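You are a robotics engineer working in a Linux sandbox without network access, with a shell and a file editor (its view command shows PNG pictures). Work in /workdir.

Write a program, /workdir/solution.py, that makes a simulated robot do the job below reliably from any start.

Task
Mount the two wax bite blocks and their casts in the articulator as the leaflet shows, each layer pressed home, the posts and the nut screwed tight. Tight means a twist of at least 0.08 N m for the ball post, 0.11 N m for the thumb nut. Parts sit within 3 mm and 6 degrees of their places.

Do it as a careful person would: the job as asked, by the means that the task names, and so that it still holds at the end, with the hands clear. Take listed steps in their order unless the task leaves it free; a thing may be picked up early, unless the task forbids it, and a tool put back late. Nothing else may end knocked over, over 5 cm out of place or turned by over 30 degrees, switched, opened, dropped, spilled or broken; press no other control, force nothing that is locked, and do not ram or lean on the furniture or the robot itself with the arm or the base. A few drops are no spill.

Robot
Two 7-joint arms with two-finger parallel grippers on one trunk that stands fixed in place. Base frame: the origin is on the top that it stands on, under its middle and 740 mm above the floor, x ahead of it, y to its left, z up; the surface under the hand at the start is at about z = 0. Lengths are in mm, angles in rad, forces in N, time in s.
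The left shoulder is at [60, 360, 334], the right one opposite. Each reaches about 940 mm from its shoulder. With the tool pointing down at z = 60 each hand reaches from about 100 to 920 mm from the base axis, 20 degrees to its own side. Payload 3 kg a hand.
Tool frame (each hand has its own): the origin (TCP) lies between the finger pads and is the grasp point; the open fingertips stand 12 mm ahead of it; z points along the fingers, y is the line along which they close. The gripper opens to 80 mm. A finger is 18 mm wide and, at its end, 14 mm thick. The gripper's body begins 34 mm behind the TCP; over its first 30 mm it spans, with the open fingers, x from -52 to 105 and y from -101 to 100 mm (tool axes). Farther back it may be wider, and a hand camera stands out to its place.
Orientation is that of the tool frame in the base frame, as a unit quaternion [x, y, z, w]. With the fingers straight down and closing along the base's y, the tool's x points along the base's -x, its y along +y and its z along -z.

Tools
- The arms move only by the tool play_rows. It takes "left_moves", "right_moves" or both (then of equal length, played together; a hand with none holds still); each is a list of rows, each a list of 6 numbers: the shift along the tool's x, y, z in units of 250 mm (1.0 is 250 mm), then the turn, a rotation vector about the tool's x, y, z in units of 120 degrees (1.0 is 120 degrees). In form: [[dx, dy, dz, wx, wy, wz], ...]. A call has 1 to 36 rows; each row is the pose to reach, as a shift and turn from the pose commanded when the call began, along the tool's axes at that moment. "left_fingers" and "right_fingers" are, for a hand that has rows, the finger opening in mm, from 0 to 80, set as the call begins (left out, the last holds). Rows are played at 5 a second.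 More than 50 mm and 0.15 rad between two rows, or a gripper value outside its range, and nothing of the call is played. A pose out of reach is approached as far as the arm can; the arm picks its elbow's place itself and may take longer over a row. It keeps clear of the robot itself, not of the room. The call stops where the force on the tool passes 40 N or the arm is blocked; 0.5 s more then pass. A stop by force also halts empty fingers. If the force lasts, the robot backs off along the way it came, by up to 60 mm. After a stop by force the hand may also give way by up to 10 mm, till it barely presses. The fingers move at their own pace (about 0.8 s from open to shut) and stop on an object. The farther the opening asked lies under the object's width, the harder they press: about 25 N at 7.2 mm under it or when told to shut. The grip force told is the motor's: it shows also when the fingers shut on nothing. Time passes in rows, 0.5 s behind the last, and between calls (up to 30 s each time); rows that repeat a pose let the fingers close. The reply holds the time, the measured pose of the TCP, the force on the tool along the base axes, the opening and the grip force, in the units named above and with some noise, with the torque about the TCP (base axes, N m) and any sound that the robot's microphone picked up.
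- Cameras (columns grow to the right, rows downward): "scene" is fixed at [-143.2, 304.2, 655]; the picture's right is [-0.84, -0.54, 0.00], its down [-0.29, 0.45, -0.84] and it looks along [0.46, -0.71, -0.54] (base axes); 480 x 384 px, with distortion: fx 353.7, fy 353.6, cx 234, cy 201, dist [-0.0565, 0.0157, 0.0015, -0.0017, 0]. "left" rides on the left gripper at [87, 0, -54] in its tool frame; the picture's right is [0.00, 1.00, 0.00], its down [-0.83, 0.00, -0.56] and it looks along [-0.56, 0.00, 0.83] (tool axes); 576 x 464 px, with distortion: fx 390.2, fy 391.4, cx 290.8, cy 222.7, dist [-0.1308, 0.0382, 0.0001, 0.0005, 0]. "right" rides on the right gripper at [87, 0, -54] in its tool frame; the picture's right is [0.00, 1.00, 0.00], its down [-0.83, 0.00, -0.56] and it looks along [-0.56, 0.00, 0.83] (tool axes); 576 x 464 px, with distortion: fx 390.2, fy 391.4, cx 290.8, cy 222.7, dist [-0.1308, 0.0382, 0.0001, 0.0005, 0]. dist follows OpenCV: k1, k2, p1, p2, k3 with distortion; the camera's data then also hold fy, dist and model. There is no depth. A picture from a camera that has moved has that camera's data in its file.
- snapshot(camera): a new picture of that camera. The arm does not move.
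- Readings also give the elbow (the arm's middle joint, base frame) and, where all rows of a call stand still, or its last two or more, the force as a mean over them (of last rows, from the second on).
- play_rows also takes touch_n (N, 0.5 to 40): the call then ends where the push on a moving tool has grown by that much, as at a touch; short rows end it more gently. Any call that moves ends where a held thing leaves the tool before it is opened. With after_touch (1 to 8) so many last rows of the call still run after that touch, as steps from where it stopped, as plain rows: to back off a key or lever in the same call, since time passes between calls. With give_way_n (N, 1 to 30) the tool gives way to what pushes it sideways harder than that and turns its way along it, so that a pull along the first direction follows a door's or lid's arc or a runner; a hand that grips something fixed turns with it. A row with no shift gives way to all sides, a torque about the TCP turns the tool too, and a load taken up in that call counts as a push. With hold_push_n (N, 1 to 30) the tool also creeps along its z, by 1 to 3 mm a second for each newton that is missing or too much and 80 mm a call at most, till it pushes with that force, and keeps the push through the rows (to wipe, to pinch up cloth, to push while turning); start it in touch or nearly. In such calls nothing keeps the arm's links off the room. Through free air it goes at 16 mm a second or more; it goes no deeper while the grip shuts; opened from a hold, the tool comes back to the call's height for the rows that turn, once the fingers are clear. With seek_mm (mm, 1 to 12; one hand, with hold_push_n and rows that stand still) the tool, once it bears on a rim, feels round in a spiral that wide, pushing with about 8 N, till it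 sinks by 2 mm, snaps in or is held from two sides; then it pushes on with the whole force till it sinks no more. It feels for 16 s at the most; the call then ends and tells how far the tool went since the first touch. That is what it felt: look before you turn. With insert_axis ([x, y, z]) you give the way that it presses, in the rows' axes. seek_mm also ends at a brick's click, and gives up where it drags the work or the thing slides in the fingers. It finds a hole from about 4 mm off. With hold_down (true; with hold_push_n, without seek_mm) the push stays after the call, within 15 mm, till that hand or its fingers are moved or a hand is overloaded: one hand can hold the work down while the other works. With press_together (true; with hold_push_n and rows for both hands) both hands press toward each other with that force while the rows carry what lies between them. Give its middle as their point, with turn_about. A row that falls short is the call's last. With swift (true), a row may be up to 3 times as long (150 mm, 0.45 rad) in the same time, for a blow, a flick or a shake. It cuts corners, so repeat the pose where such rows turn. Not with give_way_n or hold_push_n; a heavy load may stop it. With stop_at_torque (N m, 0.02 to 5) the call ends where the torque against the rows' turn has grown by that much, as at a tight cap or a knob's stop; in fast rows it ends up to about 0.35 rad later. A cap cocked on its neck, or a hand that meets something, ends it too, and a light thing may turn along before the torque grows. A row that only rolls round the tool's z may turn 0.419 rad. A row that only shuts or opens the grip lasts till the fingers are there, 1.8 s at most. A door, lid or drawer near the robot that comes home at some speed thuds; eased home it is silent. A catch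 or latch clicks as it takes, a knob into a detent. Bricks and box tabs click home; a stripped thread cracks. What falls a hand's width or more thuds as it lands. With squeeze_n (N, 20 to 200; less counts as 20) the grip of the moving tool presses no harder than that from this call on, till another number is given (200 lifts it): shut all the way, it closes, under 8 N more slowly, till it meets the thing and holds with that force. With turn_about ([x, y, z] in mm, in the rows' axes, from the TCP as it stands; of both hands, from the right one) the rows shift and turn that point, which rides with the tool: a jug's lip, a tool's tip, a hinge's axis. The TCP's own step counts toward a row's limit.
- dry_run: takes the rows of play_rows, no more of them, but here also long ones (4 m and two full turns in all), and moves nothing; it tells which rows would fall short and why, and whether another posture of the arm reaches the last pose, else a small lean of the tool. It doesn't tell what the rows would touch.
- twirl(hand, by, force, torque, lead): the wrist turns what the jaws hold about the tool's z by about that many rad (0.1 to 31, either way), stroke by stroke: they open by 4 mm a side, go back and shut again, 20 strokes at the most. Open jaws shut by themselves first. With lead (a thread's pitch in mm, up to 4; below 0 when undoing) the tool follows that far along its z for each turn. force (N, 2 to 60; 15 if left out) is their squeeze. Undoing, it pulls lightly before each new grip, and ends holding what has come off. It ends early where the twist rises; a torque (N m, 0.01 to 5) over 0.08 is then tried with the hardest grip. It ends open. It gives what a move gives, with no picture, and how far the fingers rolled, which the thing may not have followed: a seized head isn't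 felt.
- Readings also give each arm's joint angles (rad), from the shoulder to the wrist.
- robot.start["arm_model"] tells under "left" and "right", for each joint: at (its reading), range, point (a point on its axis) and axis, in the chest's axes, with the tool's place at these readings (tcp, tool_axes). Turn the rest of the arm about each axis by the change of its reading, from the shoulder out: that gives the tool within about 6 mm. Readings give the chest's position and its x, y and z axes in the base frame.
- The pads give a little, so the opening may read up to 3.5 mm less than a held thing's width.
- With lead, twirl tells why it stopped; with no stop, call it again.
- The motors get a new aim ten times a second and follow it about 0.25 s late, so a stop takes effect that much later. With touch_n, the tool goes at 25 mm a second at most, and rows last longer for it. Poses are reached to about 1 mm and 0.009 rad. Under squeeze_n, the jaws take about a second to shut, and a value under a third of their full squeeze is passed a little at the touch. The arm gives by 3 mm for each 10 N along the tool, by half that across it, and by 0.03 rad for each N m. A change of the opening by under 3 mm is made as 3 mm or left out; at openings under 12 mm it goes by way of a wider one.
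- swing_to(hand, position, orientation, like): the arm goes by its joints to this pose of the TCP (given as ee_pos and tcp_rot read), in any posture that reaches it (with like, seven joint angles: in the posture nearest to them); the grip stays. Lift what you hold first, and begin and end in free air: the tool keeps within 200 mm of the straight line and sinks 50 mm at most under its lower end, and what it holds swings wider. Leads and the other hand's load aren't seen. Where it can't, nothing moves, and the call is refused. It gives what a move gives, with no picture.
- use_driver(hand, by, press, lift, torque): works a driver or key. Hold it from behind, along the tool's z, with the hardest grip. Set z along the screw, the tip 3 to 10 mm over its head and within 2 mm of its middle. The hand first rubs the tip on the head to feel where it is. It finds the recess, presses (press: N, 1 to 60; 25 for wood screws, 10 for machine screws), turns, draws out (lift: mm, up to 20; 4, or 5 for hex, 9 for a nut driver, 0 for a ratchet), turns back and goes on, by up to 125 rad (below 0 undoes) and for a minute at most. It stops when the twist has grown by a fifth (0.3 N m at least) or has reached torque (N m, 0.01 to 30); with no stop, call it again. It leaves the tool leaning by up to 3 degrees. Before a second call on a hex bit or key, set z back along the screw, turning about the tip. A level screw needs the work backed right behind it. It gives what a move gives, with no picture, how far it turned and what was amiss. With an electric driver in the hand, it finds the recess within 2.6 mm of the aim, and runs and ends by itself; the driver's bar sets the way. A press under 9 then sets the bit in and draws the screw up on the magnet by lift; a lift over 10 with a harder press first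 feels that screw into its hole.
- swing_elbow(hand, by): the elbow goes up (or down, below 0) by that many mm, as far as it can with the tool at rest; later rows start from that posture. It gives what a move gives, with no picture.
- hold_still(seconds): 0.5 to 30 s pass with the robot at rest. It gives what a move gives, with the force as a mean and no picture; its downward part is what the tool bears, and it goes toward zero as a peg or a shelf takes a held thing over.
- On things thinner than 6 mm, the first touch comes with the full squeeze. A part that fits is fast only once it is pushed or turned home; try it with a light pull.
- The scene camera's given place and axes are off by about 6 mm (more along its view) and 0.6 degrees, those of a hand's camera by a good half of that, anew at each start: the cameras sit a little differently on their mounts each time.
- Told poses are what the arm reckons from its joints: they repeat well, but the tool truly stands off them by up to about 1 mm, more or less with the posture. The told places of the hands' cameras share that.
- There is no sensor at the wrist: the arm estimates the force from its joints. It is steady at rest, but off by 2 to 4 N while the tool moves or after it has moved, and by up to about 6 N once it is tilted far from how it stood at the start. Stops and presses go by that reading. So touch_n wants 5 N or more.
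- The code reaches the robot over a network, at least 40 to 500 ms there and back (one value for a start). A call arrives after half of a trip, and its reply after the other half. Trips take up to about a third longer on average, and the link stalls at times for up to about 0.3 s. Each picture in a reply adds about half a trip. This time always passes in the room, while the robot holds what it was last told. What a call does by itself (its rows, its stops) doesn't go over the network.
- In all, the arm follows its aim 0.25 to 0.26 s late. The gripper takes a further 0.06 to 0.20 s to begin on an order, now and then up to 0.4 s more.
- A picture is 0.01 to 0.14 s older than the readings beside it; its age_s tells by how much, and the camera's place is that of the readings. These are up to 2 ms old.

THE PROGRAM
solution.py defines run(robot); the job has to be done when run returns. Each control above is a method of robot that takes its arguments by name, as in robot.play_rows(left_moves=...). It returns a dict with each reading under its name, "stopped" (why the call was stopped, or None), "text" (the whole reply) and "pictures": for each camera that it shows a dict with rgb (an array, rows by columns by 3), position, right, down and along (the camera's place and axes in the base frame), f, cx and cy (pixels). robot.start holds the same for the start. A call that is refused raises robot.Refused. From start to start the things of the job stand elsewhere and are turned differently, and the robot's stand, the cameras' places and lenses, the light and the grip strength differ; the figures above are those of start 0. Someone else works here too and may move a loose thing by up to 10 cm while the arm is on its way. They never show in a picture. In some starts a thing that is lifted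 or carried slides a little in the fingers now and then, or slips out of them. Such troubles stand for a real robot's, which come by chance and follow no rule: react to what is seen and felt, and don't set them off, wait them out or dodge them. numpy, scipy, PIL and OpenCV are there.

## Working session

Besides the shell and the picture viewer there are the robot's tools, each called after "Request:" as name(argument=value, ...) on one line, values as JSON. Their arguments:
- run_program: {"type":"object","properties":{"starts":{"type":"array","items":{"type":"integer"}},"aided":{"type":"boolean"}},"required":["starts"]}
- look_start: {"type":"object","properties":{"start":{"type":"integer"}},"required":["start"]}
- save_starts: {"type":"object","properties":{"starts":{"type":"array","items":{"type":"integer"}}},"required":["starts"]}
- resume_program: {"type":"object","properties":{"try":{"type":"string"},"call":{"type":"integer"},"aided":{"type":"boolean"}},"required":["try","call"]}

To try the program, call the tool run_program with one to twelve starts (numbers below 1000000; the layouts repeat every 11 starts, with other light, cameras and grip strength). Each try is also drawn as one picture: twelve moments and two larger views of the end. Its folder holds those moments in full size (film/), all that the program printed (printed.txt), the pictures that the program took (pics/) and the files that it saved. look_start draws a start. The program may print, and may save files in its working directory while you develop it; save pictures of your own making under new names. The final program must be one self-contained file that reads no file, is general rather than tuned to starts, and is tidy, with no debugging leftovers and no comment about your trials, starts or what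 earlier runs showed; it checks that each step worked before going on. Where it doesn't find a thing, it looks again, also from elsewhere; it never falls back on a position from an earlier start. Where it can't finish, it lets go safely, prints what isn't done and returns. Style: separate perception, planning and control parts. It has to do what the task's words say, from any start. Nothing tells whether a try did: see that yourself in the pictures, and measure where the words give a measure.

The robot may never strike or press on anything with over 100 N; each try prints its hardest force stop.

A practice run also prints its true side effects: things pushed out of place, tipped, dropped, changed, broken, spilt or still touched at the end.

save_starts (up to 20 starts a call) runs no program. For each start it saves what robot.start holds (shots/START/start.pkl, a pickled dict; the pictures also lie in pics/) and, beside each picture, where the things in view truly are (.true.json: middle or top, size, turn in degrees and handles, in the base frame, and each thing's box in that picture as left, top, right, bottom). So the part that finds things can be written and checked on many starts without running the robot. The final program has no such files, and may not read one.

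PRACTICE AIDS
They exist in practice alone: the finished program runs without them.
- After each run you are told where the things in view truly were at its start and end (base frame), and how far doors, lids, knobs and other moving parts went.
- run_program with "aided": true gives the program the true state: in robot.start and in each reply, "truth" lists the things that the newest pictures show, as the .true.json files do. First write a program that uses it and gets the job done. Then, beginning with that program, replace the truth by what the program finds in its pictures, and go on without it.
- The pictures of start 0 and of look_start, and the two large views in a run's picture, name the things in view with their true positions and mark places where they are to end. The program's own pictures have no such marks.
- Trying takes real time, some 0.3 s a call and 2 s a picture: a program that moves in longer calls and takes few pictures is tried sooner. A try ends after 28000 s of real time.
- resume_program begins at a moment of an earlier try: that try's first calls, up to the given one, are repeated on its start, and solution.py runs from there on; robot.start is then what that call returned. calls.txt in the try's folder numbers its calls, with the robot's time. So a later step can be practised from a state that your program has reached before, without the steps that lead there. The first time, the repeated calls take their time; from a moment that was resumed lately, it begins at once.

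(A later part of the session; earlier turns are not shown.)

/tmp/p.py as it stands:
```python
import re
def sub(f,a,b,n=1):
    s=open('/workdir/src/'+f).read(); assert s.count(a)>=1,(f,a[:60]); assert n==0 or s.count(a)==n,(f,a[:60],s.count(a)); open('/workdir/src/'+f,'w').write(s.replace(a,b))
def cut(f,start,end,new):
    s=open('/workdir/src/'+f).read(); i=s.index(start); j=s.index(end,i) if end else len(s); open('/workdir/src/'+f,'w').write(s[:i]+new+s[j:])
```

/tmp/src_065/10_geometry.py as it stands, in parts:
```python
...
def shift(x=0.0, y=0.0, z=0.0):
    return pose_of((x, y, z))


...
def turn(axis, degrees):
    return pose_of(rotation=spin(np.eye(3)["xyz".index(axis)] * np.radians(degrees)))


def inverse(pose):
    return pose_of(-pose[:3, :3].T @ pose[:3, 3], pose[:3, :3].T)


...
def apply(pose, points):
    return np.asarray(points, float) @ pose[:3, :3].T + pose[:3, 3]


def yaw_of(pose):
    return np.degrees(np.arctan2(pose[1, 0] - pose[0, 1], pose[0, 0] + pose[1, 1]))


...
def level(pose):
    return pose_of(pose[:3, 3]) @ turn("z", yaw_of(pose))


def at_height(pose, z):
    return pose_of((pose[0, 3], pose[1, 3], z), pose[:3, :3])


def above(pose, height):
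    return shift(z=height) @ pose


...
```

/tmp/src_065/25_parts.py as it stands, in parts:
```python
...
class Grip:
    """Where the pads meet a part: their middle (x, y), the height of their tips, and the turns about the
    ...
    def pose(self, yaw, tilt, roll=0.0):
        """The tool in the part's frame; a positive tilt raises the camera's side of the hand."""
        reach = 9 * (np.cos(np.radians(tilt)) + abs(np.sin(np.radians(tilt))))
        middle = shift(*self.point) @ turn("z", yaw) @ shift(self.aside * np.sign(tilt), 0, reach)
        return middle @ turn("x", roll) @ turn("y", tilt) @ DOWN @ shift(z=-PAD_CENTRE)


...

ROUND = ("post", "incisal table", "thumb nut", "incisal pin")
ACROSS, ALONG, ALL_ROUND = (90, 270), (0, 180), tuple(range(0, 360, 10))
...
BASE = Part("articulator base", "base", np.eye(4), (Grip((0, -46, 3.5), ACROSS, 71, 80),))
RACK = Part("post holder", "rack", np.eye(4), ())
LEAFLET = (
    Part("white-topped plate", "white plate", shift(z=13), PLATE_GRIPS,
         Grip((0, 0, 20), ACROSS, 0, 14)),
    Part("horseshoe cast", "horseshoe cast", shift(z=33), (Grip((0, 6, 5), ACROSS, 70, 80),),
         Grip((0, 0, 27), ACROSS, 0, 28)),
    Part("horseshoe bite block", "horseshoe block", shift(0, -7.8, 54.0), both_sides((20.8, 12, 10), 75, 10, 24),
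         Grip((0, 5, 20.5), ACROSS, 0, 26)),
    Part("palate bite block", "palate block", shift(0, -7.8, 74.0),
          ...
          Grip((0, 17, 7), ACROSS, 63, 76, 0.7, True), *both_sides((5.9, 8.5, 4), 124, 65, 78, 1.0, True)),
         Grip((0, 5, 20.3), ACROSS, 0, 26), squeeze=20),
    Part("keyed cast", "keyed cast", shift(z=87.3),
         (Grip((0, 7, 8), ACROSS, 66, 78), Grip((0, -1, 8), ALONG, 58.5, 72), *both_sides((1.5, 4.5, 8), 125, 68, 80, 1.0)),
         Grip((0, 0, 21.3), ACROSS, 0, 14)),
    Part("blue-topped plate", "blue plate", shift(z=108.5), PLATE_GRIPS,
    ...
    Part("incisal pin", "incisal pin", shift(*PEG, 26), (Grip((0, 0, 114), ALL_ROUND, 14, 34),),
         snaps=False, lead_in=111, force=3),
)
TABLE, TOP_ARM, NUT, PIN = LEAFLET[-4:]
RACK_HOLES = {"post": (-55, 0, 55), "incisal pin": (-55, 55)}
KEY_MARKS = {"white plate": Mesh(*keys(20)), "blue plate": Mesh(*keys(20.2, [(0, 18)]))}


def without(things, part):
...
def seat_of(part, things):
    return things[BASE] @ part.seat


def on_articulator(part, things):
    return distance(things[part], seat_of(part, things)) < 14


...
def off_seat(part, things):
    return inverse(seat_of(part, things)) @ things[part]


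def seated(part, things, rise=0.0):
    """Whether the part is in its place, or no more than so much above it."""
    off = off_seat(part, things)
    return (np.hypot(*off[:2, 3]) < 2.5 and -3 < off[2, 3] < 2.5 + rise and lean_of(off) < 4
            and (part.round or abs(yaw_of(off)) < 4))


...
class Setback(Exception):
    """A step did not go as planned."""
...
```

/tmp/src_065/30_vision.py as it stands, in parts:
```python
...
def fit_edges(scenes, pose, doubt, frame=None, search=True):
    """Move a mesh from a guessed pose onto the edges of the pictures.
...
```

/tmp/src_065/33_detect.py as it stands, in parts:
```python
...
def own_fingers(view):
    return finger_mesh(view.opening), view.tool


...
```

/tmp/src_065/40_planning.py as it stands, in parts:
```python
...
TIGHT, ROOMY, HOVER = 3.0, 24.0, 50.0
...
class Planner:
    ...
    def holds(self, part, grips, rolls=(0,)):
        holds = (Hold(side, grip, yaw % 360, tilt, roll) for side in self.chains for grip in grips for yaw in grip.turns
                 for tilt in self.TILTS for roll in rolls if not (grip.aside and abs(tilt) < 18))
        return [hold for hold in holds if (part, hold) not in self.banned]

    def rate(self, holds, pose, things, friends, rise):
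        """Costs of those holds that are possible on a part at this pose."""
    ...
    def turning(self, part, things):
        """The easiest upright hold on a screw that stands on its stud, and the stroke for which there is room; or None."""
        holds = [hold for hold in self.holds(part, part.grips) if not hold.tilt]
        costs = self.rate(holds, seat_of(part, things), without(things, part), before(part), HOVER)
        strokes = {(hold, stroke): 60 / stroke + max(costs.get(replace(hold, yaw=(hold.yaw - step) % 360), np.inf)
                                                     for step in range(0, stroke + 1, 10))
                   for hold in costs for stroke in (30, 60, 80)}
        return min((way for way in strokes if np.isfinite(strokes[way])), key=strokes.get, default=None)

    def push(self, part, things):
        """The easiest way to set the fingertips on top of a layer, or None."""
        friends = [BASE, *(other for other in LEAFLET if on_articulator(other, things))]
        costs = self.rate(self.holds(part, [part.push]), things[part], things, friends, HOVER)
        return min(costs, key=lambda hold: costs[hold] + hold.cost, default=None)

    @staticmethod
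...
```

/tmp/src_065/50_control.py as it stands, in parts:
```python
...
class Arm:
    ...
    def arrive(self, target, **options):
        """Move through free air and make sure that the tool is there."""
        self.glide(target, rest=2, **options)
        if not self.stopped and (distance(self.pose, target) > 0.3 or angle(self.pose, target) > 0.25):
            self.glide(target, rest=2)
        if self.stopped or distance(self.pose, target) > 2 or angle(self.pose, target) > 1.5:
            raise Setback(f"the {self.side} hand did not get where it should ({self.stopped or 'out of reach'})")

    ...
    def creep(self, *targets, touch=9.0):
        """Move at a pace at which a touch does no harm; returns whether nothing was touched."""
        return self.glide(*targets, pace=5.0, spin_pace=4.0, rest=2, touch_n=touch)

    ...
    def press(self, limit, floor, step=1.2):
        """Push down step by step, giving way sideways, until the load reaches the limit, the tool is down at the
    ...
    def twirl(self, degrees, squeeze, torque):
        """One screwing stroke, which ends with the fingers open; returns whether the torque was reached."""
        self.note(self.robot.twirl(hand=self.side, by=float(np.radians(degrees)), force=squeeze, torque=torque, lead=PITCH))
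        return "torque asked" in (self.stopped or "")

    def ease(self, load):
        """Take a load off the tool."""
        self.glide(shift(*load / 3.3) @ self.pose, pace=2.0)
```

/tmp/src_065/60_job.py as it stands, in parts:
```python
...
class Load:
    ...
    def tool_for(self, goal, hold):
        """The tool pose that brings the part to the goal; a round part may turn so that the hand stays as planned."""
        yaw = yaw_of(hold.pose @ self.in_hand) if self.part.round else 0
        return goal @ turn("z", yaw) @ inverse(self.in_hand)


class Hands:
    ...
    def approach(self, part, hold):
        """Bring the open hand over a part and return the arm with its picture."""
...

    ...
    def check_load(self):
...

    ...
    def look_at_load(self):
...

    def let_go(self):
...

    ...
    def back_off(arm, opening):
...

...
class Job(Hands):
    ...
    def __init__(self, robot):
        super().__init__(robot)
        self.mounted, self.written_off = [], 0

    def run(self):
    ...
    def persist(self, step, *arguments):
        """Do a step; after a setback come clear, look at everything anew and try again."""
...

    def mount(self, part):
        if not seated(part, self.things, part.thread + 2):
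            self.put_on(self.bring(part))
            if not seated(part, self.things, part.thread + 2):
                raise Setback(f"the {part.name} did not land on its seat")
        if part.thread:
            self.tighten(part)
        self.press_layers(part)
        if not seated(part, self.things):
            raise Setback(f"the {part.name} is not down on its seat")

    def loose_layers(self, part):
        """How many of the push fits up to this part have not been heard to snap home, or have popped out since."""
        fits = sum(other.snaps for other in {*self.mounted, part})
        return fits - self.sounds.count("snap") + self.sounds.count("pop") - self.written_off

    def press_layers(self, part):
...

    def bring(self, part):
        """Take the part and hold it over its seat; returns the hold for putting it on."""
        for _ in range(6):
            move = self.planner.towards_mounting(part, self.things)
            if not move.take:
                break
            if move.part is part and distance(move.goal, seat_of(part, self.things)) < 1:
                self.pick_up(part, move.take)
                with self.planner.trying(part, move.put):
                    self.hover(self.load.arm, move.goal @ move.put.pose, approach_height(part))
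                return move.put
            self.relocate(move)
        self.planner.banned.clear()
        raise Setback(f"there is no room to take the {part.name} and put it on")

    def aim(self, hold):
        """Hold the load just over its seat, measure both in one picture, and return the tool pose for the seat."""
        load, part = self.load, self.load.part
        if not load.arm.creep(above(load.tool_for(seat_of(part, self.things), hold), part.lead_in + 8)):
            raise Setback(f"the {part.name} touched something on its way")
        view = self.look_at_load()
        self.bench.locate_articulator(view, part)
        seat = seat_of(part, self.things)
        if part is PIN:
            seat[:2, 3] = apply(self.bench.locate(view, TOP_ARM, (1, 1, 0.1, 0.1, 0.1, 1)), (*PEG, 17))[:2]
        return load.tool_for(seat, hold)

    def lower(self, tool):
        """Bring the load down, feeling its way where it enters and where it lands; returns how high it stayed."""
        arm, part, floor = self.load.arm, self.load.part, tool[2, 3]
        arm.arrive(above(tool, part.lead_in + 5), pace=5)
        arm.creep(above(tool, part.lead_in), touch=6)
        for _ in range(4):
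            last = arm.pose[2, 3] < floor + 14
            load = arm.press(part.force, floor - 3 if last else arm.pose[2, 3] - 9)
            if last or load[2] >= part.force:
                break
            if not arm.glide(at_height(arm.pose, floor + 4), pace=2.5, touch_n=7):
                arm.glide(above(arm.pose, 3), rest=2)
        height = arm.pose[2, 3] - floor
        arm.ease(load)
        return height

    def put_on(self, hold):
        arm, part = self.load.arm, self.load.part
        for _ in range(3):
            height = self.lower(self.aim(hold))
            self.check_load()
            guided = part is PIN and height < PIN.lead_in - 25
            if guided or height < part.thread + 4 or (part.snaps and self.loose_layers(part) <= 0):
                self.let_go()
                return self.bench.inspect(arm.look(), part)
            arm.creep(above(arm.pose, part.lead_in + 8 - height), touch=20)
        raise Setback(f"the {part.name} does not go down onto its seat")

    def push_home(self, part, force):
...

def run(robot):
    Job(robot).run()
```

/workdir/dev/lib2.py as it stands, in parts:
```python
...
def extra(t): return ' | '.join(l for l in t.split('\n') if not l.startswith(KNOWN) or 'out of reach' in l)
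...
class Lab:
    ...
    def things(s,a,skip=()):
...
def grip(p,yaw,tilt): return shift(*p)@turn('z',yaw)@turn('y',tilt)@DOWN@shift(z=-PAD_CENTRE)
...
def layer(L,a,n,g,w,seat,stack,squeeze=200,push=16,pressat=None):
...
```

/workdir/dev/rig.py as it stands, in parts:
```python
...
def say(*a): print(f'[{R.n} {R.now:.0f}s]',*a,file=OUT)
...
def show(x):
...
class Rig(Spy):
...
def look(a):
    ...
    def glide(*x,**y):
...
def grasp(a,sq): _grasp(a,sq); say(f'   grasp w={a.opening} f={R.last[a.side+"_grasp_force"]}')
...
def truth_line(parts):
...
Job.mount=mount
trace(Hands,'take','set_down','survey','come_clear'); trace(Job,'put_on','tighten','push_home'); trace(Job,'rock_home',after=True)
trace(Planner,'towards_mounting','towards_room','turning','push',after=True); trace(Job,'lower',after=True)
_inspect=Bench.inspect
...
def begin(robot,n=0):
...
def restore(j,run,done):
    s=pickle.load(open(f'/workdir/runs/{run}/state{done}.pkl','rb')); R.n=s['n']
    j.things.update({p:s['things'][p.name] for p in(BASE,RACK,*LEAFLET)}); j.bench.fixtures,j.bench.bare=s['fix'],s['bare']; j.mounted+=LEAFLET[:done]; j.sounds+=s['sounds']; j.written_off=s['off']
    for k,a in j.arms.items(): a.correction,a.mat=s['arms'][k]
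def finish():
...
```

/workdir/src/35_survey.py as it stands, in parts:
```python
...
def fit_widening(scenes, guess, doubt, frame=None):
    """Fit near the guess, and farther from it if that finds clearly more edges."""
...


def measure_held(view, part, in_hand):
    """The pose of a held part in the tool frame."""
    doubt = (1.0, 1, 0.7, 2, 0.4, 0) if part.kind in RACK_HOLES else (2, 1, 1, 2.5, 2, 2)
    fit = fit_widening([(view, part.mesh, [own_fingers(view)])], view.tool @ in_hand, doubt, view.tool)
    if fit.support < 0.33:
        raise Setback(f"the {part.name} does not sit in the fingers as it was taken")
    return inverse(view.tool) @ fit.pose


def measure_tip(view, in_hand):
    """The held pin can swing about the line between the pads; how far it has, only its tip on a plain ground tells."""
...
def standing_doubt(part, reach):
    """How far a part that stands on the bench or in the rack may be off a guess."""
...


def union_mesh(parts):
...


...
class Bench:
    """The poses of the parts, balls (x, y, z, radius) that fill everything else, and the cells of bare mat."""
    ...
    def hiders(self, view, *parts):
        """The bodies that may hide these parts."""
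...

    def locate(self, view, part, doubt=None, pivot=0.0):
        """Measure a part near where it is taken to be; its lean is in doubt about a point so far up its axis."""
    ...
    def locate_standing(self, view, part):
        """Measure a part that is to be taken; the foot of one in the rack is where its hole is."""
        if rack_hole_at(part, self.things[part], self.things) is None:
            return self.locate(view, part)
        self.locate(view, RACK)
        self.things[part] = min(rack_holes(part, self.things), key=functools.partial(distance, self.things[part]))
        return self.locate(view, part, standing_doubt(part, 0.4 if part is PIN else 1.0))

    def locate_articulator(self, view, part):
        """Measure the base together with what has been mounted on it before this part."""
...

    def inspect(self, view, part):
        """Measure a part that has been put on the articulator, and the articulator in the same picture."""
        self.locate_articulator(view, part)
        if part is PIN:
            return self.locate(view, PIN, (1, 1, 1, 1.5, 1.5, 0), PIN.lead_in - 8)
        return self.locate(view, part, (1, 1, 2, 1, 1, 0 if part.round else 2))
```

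View /tmp/a.png

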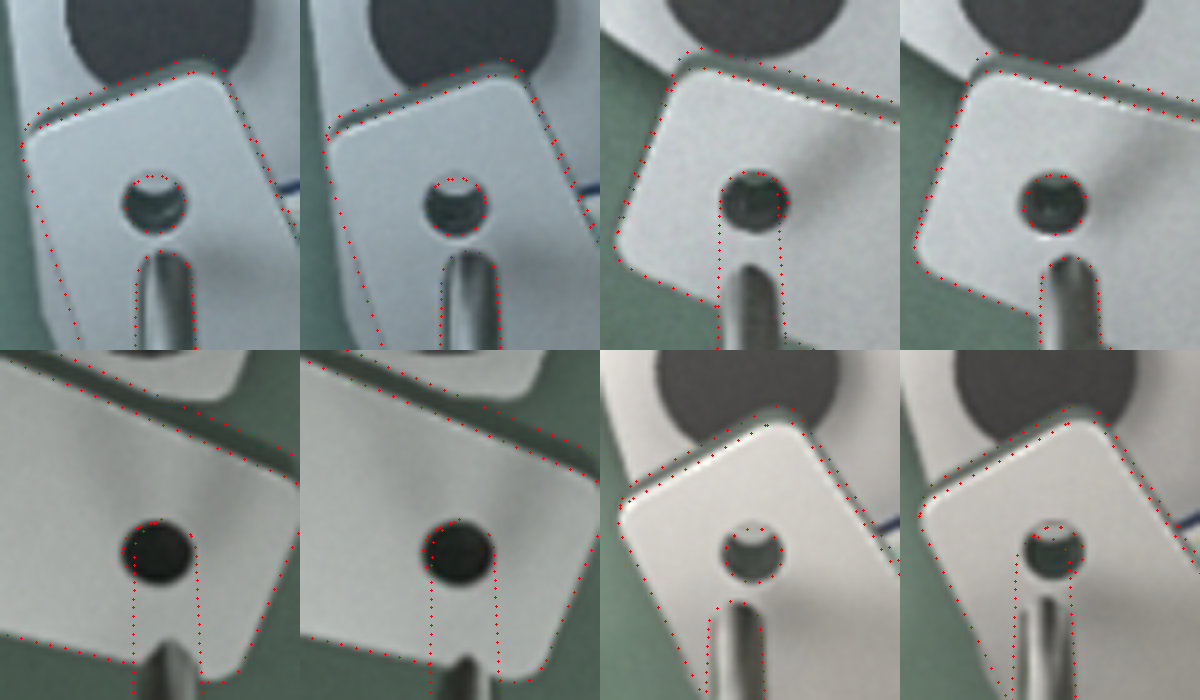

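```bash
cd /workdir; cat > /tmp/e.py <<'E'
import sys; sys.path.insert(0,'/tmp')
from p import *
f='25_parts.py'
sub(f,'''         Grip((0, 5, 20.5), ACROSS, 0, 26)),''','''         Grip((0, 5, 20.5), ACROSS, 0, 26), force=WAX_FORCE),''')
sub(f,'''Grip((0, 5, 20.3), ACROSS, 0, 26), squeeze=20),''','''Grip((0, 5, 20.3), ACROSS, 0, 26), force=WAX_FORCE, squeeze=20),''')
sub(f,'''         Grip((0, 0, 21.3), ACROSS, 0, 14)),''','''         Grip((0, 0, 21.3), ACROSS, 0, 14), force=WAX_FORCE),''')
sub(f,'''ROUND = ("post",''','''WAX_FORCE = 10.0
ROUND = ("post",''')
sub(f,'''snaps=False, lead_in=111, force=3),''','''snaps=False, lead_in=111, force=4.5),''')
sub(f,'''TABLE, TOP_ARM, NUT, PIN = LEAFLET[-4:]
''','''TABLE, TOP_ARM, NUT, PIN = LEAFLET[-4:]
LAYERS, TOP_PLATE = LEAFLET[:6], LEAFLET[5]
FIRM, ON_WAX, UPPER = (BASE, *LEAFLET[:2], *LEAFLET[6:9]), LEAFLET[2:5], LEAFLET[3:6]
ASTRIDE_TOP_ARM = Grip((0, 0, 11), ACROSS, 69.7, 80)
''')
f='35_survey.py'
sub(f,'''    doubt = (1.0, 1, 0.7, 2, 0.4, 0) if part.kind in RACK_HOLES else (2, 1, 1, 2.5, 2, 2)
    fit = fit_widening([(view, part.mesh, [own_fingers(view)])], view.tool @ in_hand, doubt, view.tool)
''','''    doubt = {"post": (1, 1, 1, 2, 1, 0), "incisal pin": (1, 1, 0.5, 2, 0.1, 0)}.get(part.kind, (2, 1, 1, 2.5, 2, 2))
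    scenes, guess = [(view, part.mesh, [own_fingers(view)])], view.tool @ in_hand
    fit = fit_widening(scenes, guess, doubt, view.tool)
    for slide in (4, 8, 12, 16, 20, 24) if fit.support < 0.7 else ():
        slid = fit_edges(scenes, above(guess, -slide), np.add(doubt, (0, 0, 1, 0, 1, 0)), view.tool)
        fit = slid if slid.support > fit.support + 0.08 else fit
''')
sub(f,'''        return self.locate(view, part, standing_doubt(part, 0.4 if part is PIN else 1.0))
''','''        return self.locate(view, part, (0.3, 0.3, 0.05, 3, 3, 0) if part is PIN else standing_doubt(part, 1.0), 15)
''')
sub(f,'''    def inspect(self, view, part):''','''    def locate_group(self, view, parts, guess, doubt, pivot):
        """Where the base would stand if these parts sat exactly on their seats, judged at the height of the pivot."""
        fit = fit_edges([(view, union_mesh(parts), self.hiders(view, *parts))], guess, doubt, above(guess, pivot))
        if fit.support < 0.36:
            raise Setback("the articulator is not where it was")
        return above(level(fit.pose @ shift(z=pivot)), -pivot)

    def locate_stack(self, view):
        """Measure the firm parts of the articulator and, apart from them, the upper layers, which can turn on the wax."""
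        built = {part: inverse(self.things[BASE]) @ pose for part, pose in self.things.items()
                 if part is not RACK and on_articulator(part, self.things)}
        self.locate_articulator(view, TOP_PLATE)
        base = self.locate_group(view, [part for part in FIRM if part in built], self.things[BASE], (1.5, 1.5, 0.7, 0.3, 0.3, 0.5), 140)
        self.things.update({part: base @ pose for part, pose in built.items()})
        upper = self.locate_group(view, UPPER, base, (1.5, 1.5, 0.7, 0.5, 0.5, 3), 110)
        self.things.update({part: upper @ part.seat for part in UPPER})
        return self.things[TOP_PLATE]

    def inspect(self, view, part):''')
f='40_planning.py'
sub(f,'''    def push(self, part, things):
        """The easiest way to set the fingertips on top of a layer, or None."""
        friends = [BASE, *(other for other in LEAFLET if on_articulator(other, things))]
        costs = self.rate(self.holds(part, [part.push]), things[part], things, friends, HOVER)
        return min(costs, key=lambda hold: costs[hold] + hold.cost, default=None)
''','''    def mounted_hold(self, part, things, grips):
        """The easiest hold with one of these grips on a part that sits on the articulator."""
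        friends = [BASE, *(other for other in LEAFLET if on_articulator(other, things))]
        costs = self.rate(self.holds(part, grips), things[part], things, friends, HOVER)
        if not costs:
            raise Setback(f"there is no room to get at the {part.name}")
        return min(costs, key=lambda hold: costs[hold] + hold.cost)
''')
sub(f,'''and the stroke for which there is room; or None."""''','''and the stroke for which there is room."""''')
sub(f,'''        return min((way for way in strokes if np.isfinite(strokes[way])), key=strokes.get, default=None)
''','''        if not np.isfinite(list(strokes.values())).any():
            raise Setback(f"there is no room to turn the {part.name}")
        return min(strokes, key=strokes.get)
''')
f='60_job.py'
cut(f,'''    def mount(self, part):''','''    def bring(self, part):''','''    def mount(self, part):
        if not seated(part, self.things, part.thread + 2):
            self.put_on(self.bring(part))
            if not seated(part, self.things, part.thread + 2):
                raise Setback(f"the {part.name} did not land on its seat")
        if part.thread:
            self.tighten(part)
        if part is NUT:
            self.untwist()
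        self.press_layers(part)
        if not seated(part, self.things):
            raise Setback(f"the {part.name} is not down on its seat")

    # Putting a part on

''')
cut(f,'''    def aim(self, hold):''','''def run(robot)''','''    def aim(self, hold):
        """Hold the load just over its seat, measure both in one picture, and return the tool pose for the seat.
        The pin is held beside its hole for that, where its tip shows against the plain top arm."""
        load, part = self.load, self.load.part
        self.look_at_load()
        station = above(seat_of(part, self.things) @ shift(y=20 * (part is PIN)), part.lead_in + 7)
        if not load.arm.creep(load.tool_for(station, hold)):
            raise Setback(f"the {part.name} touched something on its way")
        view = self.look_at_load()
        self.bench.locate_articulator(view, part)
        seat = seat_of(part, self.things)
        if part is PIN:
            load.in_hand = measure_tip(view, load.in_hand)
            seat[:2, 3] = apply(self.bench.locate(view, TOP_ARM, (1, 1, 0.1, 0.1, 0.1, 1)), (*PEG, 17))[:2]
        return load.tool_for(seat, hold)

    def lower(self, tool):
        """Bring the load down, feeling its way where it enters and where it lands; returns how high it stayed."""
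        arm, part, floor = self.load.arm, self.load.part, tool[2, 3]
        arm.arrive(above(tool, part.lead_in + 5), pace=5)
        arm.creep(above(tool, part.lead_in), touch=6)
        for _ in range(4):
            last = arm.pose[2, 3] < floor + 14
            load = arm.press(part.force, floor - 3 if last else arm.pose[2, 3] - 9, 0.7 if part in ON_WAX else 1.2)
            if last or load[2] >= part.force:
                break
            if not arm.glide(at_height(arm.pose, floor + 4), pace=2.5, touch_n=7):
                arm.glide(above(arm.pose, 3), rest=2)
        height = arm.pose[2, 3] - floor
        arm.ease(load)
        return height

    def put_on(self, hold):
        arm, part = self.load.arm, self.load.part
        for _ in range(3):
            height = self.lower(self.aim(hold))
            self.check_load()
            guided = part is PIN and height < PIN.lead_in - 25
            if guided or height < part.thread + 4 or (part.snaps and not self.loose_layers(part)):
                if part in ON_WAX:
                    self.bob(arm, part)
                self.let_go()
                return self.bench.inspect(arm.look(), part)
            arm.creep(above(arm.pose, part.lead_in + 7 - height), touch=20)
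        raise Setback(f"the {part.name} does not go down onto its seat")

    # Pressing home

    def loose_layers(self, part):
        """How many of the push fits up to this part have not been heard to snap home, or have popped out since."""
        fits = sum(other.snaps for other in {*self.mounted, part})
        return max(0, fits - self.sounds.count("snap") + self.sounds.count("pop") - self.written_off)

    def press_layers(self, part):
        """Work on the push fits until all have been heard to snap home. A new, firm one is pushed; the joints of the
        wax, which also pop out again under a side load, are seated anew through the top layer."""
        for attempt in range(6):
            if not self.loose_layers(part):
                break
            wax = part in ON_WAX or "pop" in self.sounds[self.heard:]
            if part.snaps and (not wax or attempt % 3 == 2):
                self.push_home(part, min(36, part.force + (16 if attempt else 9)))
            else:
                self.reseat(part, clamped=part in (NUT, PIN), depth=2.6 + 0.6 * attempt)
        if self.loose_layers(part):
            print(f"Not done: a layer was pressed, but not heard to snap home, as the {part.name} was mounted.")
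        self.written_off += self.loose_layers(part)
        self.heard = len(self.sounds)

    def push_home(self, part, force):
        hold = self.planner.mounted_hold(part, self.things, [part.push])
        arm, view = self.approach(part, hold)
        self.bench.inspect(view, part)
        tool = seat_of(part, self.things) @ level(off_seat(part, self.things)) @ hold.pose
        arm.creep(above(tool, 6))
        arm.press(force, tool[2, 3] - 10, step=1.5)
        arm.creep(above(tool, HOVER), touch=20)
        self.bench.inspect(arm.look(), part)

    def reseat(self, part, clamped, depth=2.6):
        """Take the top layer where it sits and seat the wax under it; unless the nut clamps it, also turn it straight."""
        top = part if part in LAYERS else TOP_PLATE
        grips = [ASTRIDE_TOP_ARM] if top is TOP_PLATE else [grip for grip in top.grips if not grip.rough]
        hold = self.planner.mounted_hold(top, self.things, grips)
        arm, view = self.approach(top, hold)
        seen = self.bench.locate_stack(view) if top is TOP_PLATE else self.bench.inspect(view, top)
        if not arm.creep(above(seen @ hold.pose, 20), seen @ hold.pose):
            raise Setback(f"the hand did not get down to the {top.name}")
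        arm.grasp(top.squeeze)
        twist = 0 if clamped else yaw_of(off_seat(top, self.things))
        self.bob(arm, part, depth, seen @ turn("z", -1.2 * twist) @ inverse(seen) if abs(twist) > 1.5 else None)
        self.back_off(arm, hold.grip.opening)
        return self.bench.locate_stack(arm.look()) if top is TOP_PLATE else self.bench.inspect(arm.look(), top)

    def bob(self, arm, part, depth=2.6, straighten=None):
        """Lift the held layer a little and lower it gently, down to so far under where it was: a wax joint that has
        popped out snaps home on the way down, but not under force."""
        height = 0.0
        for _ in range(3):
            if not self.loose_layers(part) and straighten is None:
                break
            arm.glide(above(arm.pose, 2.8 - height), pace=0.7, rest=2)
            if straighten is not None:
                arm.glide(straighten @ arm.pose, spin_pace=1, rest=2)
            height, straighten = 2.8, None
            while height > (-depth if self.loose_layers(part) else 0.5) and not arm.stopped:
                arm.glide(above(arm.pose, -0.6), rest=2)
                height -= 0.6
        if height < -1:
            arm.glide(above(arm.pose, -height), pace=0.7)

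    # Screwing

    def over_screw(self, part):
        """Bring the open hand down round a screw; returns the arm, its pose at the seat, the height and the stroke.
        The nut is turned about the axis that it should have, since its stud stands on the wax, which gives."""
        hold, stroke = self.planner.turning(part, self.things)
        height = np.clip(off_seat(part, self.things)[2, 3], 0, part.thread)
        self.things[part] = above(seat_of(part, self.things), height)
        arm, view = self.approach(part, hold)
        if part is NUT:
            self.bench.locate_stack(view)
        axis = seat_of(part, self.things) if part is NUT else self.bench.inspect(view, part)
        tool = seat_of(part, self.things) @ hold.pose
        tool[:2, 3] = apply(axis, (0, 0, hold.pose[2, 3]))[:2]
        arm.creep(above(tool, height))
        return arm, tool, height, stroke

    def tighten(self, part):
        """Screw a part down its stud, stroke by stroke, until it takes the torque."""
        arm, tool, height, stroke = self.over_screw(part)
        for turned in range(0, int(360 * (part.thread / PITCH + 5)), stroke):
            arm.glide(above(tool, max(0, height - turned * PITCH / 360)), spin_pace=8.4, rest=2)
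            if arm.twirl(stroke, 20, part.torque):
                self.back_off(arm, part.grips[0].opening)
                view = arm.look()
                self.bench.inspect(view, part)
                return self.bench.locate_stack(view) if part is NUT else None
        raise Setback(f"the {part.name} does not get tight")

    def untwist(self):
        """The nut can drag the upper layers round; then slacken it, set them straight and tighten it again."""
        for _ in range(3):
            if abs(yaw_of(off_seat(TOP_PLATE, self.things))) < 3:
                break
            arm, tool, _, stroke = self.over_screw(NUT)
            arm.glide(arm.pose @ turn("z", min(stroke, 50)), rest=2)
            arm.grasp(NUT.squeeze)
            arm.glide(arm.pose @ turn("z", -min(stroke, 50)), spin_pace=3, rest=2)
            self.back_off(arm, NUT.grips[0].opening)
            self.reseat(NUT, clamped=False)
            self.tighten(NUT)


''')
sub(f,'''self.mounted, self.written_off = [], 0''','''self.mounted, self.written_off, self.heard = [], 0, 0''')
E
python /tmp/e.py; sed -i "s/trace(Job,'put_on','tighten','push_home'); trace(Job,'rock_home',after=True)/trace(Job,'put_on','tighten','push_home','reseat','bob'); trace(Bench,'locate_stack',after=True)/; s/'turning','push',after/'turning','mounted_hold',after/; s/j.written_off=s\['off'\]/j.written_off=s['off']; j.heard=len(j.sounds)/" dev/rig.py
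cat >> dev/rig.py <<'E'
_stack=Bench.locate_stack
def stack(b,view):
    o=_stack(b,view); say('stack',show(off_seat(TOP_PLATE,b.things)),'TRUE',truth_line(LEAFLET[2:6]+(TOP_ARM,))); return o
Bench.locate_stack=stack
def resume(robot,run,done,extra=lambda j:None):
    j=begin(robot); restore(j,run,done); extra(j)
    try:
        for part in LEAFLET[done:]:
            j.persist(j.mount,part); j.mounted.append(part)
    except Exception: traceback.print_exc(file=OUT); print(traceback.format_exc()[-400:])
    finally: finish()
E
sed -i "s/; trace(Bench,'locate_stack',after=True)//" dev/rig.py
grep -n '=====\|put_on\|tighten' runs/043_start57/trace.txt | tail -12 | cut -c1-100; sed -n 1,60p src/10_geometry.py | grep -n "^def \|^import\|^from" ; grep -n "^def " src/10_geometry.py | tail -30 | tr '\n' ' '
```

```text
153:[346 752s] tighten second ball post
163:[391 950s] ===== incisal table
168:[404 988s] put_on r w32 y210 t47 r0
178:[420 1012s] ===== top arm
183:[434 1043s] put_on l w32 y270 t0 r0
193:[458 1078s] ===== thumb nut
198:[470 1111s] put_on l w26 y110 t0 r0
206:[484 1133s] tighten thumb nut
309:[793 1842s] ===== thumb nut
310:[793 1842s] tighten thumb nut
321:[806 1885s] ===== incisal pin
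327:[818 1921s] put_on l w14 y10 t-7 r0
1:import contextlib
2:import functools
3:import itertools
4:import re
5:from dataclasses import dataclass, field, replace
7:import cv2
8:import numpy as np
9:from scipy.interpolate import CubicSpline
10:from scipy.ndimage import gaussian_filter1d, maximum_filter1d
11:from scipy.spatial.distance import cdist
12:from scipy.spatial.transform import Rotation
19:def pose_of(position=(0, 0, 0), rotation=None):
27:def shift(x=0.0, y=0.0, z=0.0):
34:def spin(vector):
39:def spin_of(rotation):
43:def turn(axis, degrees):
47:def inverse(pose):
51:def rigid(pose):
56:def apply(pose, points):
60:def yaw_of(pose):
19:def pose_of(position=(0, 0, 0), rotation=None): 27:def shift(x=0.0, y=0.0, z=0.0): 34:def spin(vector): 39:def spin_of(rotation): 43:def turn(axis, degrees): 47:def inverse(pose): 51:def rigid(pose): 56:def apply(pose, points): 60:def yaw_of(pose): 64:def lean_of(pose): 68:def level(pose): 72:def at_height(pose, z): 76:def above(pose, height): 80:def wrap(degrees): 84:def unit(vectors): 88:def distance(a, b): 92:def angle(a, b): 96:def between(a, b, share): 136:def mirrored(half): 142:def rounded(outline, radius): 149:def prism(outline, levels): 154:def slab(outline, bottom, top, hub): 159:def lathe(profile, x=0.0, y=0.0, sides=20): 166:def block(x, y, z): 170:def sweep(half_arch, section, end=1.0, stations=21, swell=0.0): 183:def surface_balls(mesh): 192:def placed_balls(mesh, pose): 197:def joined(groups): 
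```

```bash
cd /workdir; cat > /tmp/e.py <<'E'
import sys; sys.path.insert(0,'/tmp')
from p import *
f='60_job.py'
sub(f,'''        return self.bench.locate_stack(arm.look()) if top is TOP_PLATE else self.bench.inspect(arm.look(), top)
''','''        view = arm.look()
        if top is TOP_PLATE:
            self.bench.locate_stack(view)
        if part in (top, NUT):
            self.bench.inspect(view, part)
''')
E
python /tmp/e.py; cat > solution.py <<'E'
import sys; sys.path.insert(0,'/workdir/dev')
from rig import *
def run(robot):
    def extra(j): j.things[NUT]=above(seat_of(NUT,j.things),5.5); a=j.arms['left']; a.glide(above(a.pose,50))
    resume(robot,'043_start57',10,extra)
E
```

```text
(no output)
```

Request:
resume_program(try="043_start57", call=486, aided=true)

```text
start 57: the program ran to its end; ended at 2091 s after 428 calls; force stops 0; side effects: none; picture: runs/066_start57/film.png
truly, at the start (base frame, mm): articulator base middle [259.0, -172.0, 12.0], turned -89.0 degrees; articulator top arm middle [475.0, -162.0, 9.0], turned 0.0 degrees; incisal pin middle [359.0, -383.0, 69.0], turned -85.0 degrees; white-topped mounting plate middle [151.0, -41.0, 13.0], turned -83.0 degrees; horseshoe master cast middle [329.0, -13.0, 14.0], turned -83.0 degrees; horseshoe bite block middle [450.0, -10.0, 10.0], turned -72.0 degrees; palate bite block middle [179.0, -301.0, 10.0], turned -105.0 degrees; keyed master cast middle [315.0, -300.0, 13.0], turned -74.0 degrees; blue-topped mounting plate middle [469.0, -296.0, 19.0], turned -90.0 degrees; ball post middle [252.0, -393.0, 64.0], turned 95.0 degrees; ball post middle [307.0, -387.0, 64.0], turned 95.0 degrees; incisal table middle [250.0, 11.0, 7.0], turned 70.0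 degrees; thumb nut middle [364.0, 63.0, 8.0], turned 88.0 degrees; orange towel middle [251.0, -583.0, 18.0], its own corners [[272.0, -569.0, 3.0], [321.0, -685.0, 12.0], [185.0, -613.0, 6.0], [235.0, -440.0, 3.0]], 34% lying open; bite leaflet middle [648.0, -182.0, 133.0], turned -89.0 degrees; post holder middle [307.0, -387.0, 17.0], turned -85.0 degrees
truly, at the end (base frame, mm): articulator base middle [259.0, -170.0, 12.0], turned -89.0 degrees; articulator top arm middle [261.0, -168.0, 128.0], turned -89.0 degrees; incisal pin middle [195.0, -168.0, 91.0], turned -69.0 degrees; white-topped mounting plate middle [264.0, -170.0, 26.0], turned -89.0 degrees; horseshoe master cast middle [262.0, -170.0, 47.0], turned -88.0 degrees; horseshoe bite block middle [257.0, -169.0, 64.0], turned -89.0 degrees; palate bite block middle [257.0, -168.0, 84.0], turned -90.0 degrees; keyed master cast middle [262.0, -168.0, 100.0], turned -89.0 degrees; blue-topped mounting plate middle [263.0, -168.0, 127.0], turned -89.0 degrees; ball post middle [329.0, -218.0, 71.0], turned -2.0 degrees; ball post middle [326.0, -118.0, 71.0], turned -14.0 degrees; incisal table middle [195.0, -171.0, 21.0], turned 2.0 degrees; thumb nut middle [263.0, -168.0, 144.0], turned 103.0 degrees; post holder middle [307.0, -387.0, 17.0], turned -84.0 degrees; blue stone cast middle [244.0, 130.0, 11.0], turned -95.0 degrees; waxed lower denture middle [340.0, 130.0, 11.0], turned -84.0 degrees
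Not done: a layer was pressed, but not heard to snap home, as the thumb nut was mounted.
2090s 8 snaps 2 pops 0 thuds whip 0,-0,-0 y0 | horc 0,-1,-0 y1 | horb -1,-1,-1 y0 | palb -2,-1,-0 y-1 | keyc -2,-1,-0 y0 | blup -2,-1,-1 y0 | posp -1,0,-0 | posp -1,-1,-0 | inct -0,-1,1 | topa -2,-0,-1 y0 | thun -2,-1,-1 | incp -3,-1,1
```

```bash
cd /workdir; grep -v 'fit \|mounted_hold\|inspect' runs/066_start57/trace.txt | sed 's/| palb.*| blup/| blup/' | cut -c1-190 | head -90
```

```text
[459 1135s] ===== thumb nut
[459 1135s] tighten thumb nut
[459 1135s] turning thumb nut . -> (l w26 y110 t0 r0, 80)
[462 1137s] stack [-1.5  0.1 -0.1  0.2  0. ] TRUE horb -1,-0,-1 y1 | blup -2,0,-1 y0 | topa -1,1,-1 y0
[465 1148s]    ! heard: pop | fingers rolled: 1.047 | strokes: 1 | stopped: it has come off its thread and is still held
[523 1475s]    ! fingers rolled: 0.384 | strokes: 2 | stopped: the twist at the wrist rose to the torque asked for
[526 1480s] stack [-0.6 -0.1  0.2 -4.1  0. ] TRUE horb -1,-0,-1 y-3 | blup -1,0,-1 y-4 | topa 0,0,-1 y1
[526 1480s] turning thumb nut . -> (l w26 y110 t0 r0, 80)
[529 1484s] stack [-0.7  0.1 -0.3 -3.5  0. ] TRUE horb -1,-0,-1 y-3 | blup -1,0,-1 y-4 | topa 0,0,-1 y1
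[533 1494s]    grasp w=25.0 f=42.7
[536 1504s] reseat thumb nut
[540 1508s] stack [-0.1 -0.2 -0.3 -3.5  0. ] TRUE horb -0,-0,-1 y-3 | blup 0,-0,-1 y-3 | topa 1,0,-1 y1
[543 1516s]    grasp w=69.1 f=42.9
[543 1516s] bob left thumb nut 2.60 [-11.7 -19.7   0.    4.2   0. ]
[578 1572s] stack [-0.5 -0.1  0.   0.5  0. ] TRUE horb 0,-0,-1 y1 | blup -1,0,-1 y1 | topa -1,1,-1 y0
[578 1572s] tighten thumb nut
[578 1572s] turning thumb nut . -> (l w26 y110 t0 r0, 80)
[583 1579s] stack [-0.7  0.1 -0.5  0.6  0. ] TRUE horb 0,-0,-1 y1 | blup -1,0,-1 y1 | topa -1,1,-1 y0
[586 1598s]    ! fingers rolled: 0.384 | strokes: 2 | stopped: the twist at the wrist rose to the torque asked for
[589 1603s] stack [-0.1 -0.6  0.1  0.6  0. ] TRUE horb 0,-0,-1 y1 | blup 0,-0,-1 y1 | topa 0,0,-1 y1
[589 1603s] reseat thumb nut
[593 1608s] stack [-0.2 -0.8  0.1  0.7  0. ] TRUE horb 0,-0,-1 y1 | blup 0,-0,-1 y1 | topa 0,0,-1 y1
[596 1616s]    grasp w=69.1 f=42.6
[596 1616s] bob left thumb nut 2.60 None
[630 1668s] stack [-0.9 -0.3 -0.1  0.2  0. ] TRUE horb -1,-0,-1 y1 | blup -1,0,-1 y0 | topa -1,1,-1 y0
[630 1668s] reseat thumb nut
[632 1668s] stack [-0.9 -0.4 -0.1  0.2  0. ] TRUE horb -1,-0,-1 y1 | blup -1,0,-1 y0 | topa -1,1,-1 y0
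[635 1677s]    grasp w=69.1 f=43.2
[635 1677s] bob left thumb nut 3.20 None
[672 1734s] stack [-1.2 -0.5 -0.2 -0.7  0. ] TRUE horb -1,-0,-1 y0 | blup -1,0,-1 y0 | topa -1,1,-1 y0
[672 1734s] reseat thumb nut
[675 1736s] stack [-1.3 -0.5 -0.  -0.6  0. ] TRUE horb -1,-0,-1 y0 | blup -1,0,-1 y0 | topa -1,1,-1 y0
[678 1744s]    grasp w=69.1 f=42.8
[678 1744s] bob left thumb nut 3.80 None
[690 1762s]    ! heard: snap
[691 1764s]    ! heard: pop
[694 1769s] stack [-0.9 -0.2 -0.1 -0.7  0. ] TRUE horb -1,-0,-1 y0 | blup -1,0,-1 y0 | topa -1,1,-1 y0
[694 1769s] reseat thumb nut
[697 1771s] stack [-1.1 -0.3 -0.3 -0.7  0. ] TRUE horb -1,-0,-1 y0 | blup -1,0,-1 y0 | topa -1,1,-1 y0
[700 1780s]    grasp w=69.1 f=43.0
[700 1780s] bob left thumb nut 4.40 None
[743 1846s] stack [-1.2 -0.2 -0.2 -0.5  0. ] TRUE horb -1,-0,-1 y0 | blup -1,0,-1 y0 | topa -1,1,-1 y0
[743 1846s] reseat thumb nut
[745 1846s] stack [-1.2 -0.2 -0.3 -0.5  0. ] TRUE horb -1,-0,-1 y0 | blup -1,0,-1 y0 | topa -1,1,-1 y0
[748 1855s]    grasp w=69.1 f=42.9
[748 1855s] bob left thumb nut 5.00 None
[794 1927s] stack [-1.6 -0.3 -0.1 -0.8  0. ] TRUE horb -1,-1,-1 y0 | blup -2,-1,-1 y-1 | topa -2,-0,-1 y-1
[794 1927s] reseat thumb nut
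[796 1927s] stack [-1.6 -0.6 -0.2 -0.8  0. ] TRUE horb -1,-1,-1 y0 | blup -2,-1,-1 y-1 | topa -2,-0,-1 y-1
[799 1936s]    grasp w=69.1 f=42.8
[799 1936s] bob left thumb nut 5.60 None
[848 2012s] stack [-1.5 -0.7 -0.2 -0.7  0. ] TRUE horb -1,-1,-1 y0 | blup -2,-1,-1 y-1 | topa -2,-0,-1 y-1
[848 2012s] TRUE whip 0,-0,-0 y0 | horc 0,-1,-0 y1 | horb -1,-1,-1 y0 | blup -2,-1,-1 y-1 | posp -1,0,-0 | posp -1,-1,-0 | inct -0,-1,1 | topa -2,-0,-1 y-1 | thun -2,-1,-1 loose 1
[848 2012s] ===== incisal pin
[848 2012s] towards_mounting incisal pin . -> <incisal pin 0.1 l w14 y170 t-7 r0 > l w14 y10 t-7 r0 @[ 194.6 -168.2   26.   -89.6    0. ]>
[848 2012s] take incisal pin l w14 y170 t-7 r0
[856 2035s]    grasp w=12.8 f=42.7
[861 2047s] put_on l w14 y10 t-7 r0
[876 2068s]    press over floor 8.0:-0(1) 7.1:-0(1) 6.0:0(2) 4.9:1(1) 3.6:0(1) 2.2:-1(1) 1.4:-1(1) 0.2:-1(1) -1.4:-1(1)
[882 2083s]    press over floor 5.7:-1(0) 4.7:-0(1) 4.7:2(1) 4.6:4(1) 4.6:7(2)
[883 2085s] lower [ 195.2 -168.6  151.7  -83.9  173.6] -> 1.65
[886 2090s] TRUE whip 0,-0,-0 y0 | horc 0,-1,-0 y1 | horb -1,-1,-1 y0 | blup -2,-1,-1 y0 | posp -1,0,-0 | posp -1,-1,-0 | inct -0,-1,1 | topa -2,-0,-1 y0 | thun -2,-1,-1 | incp -3,-1,1 loose
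```

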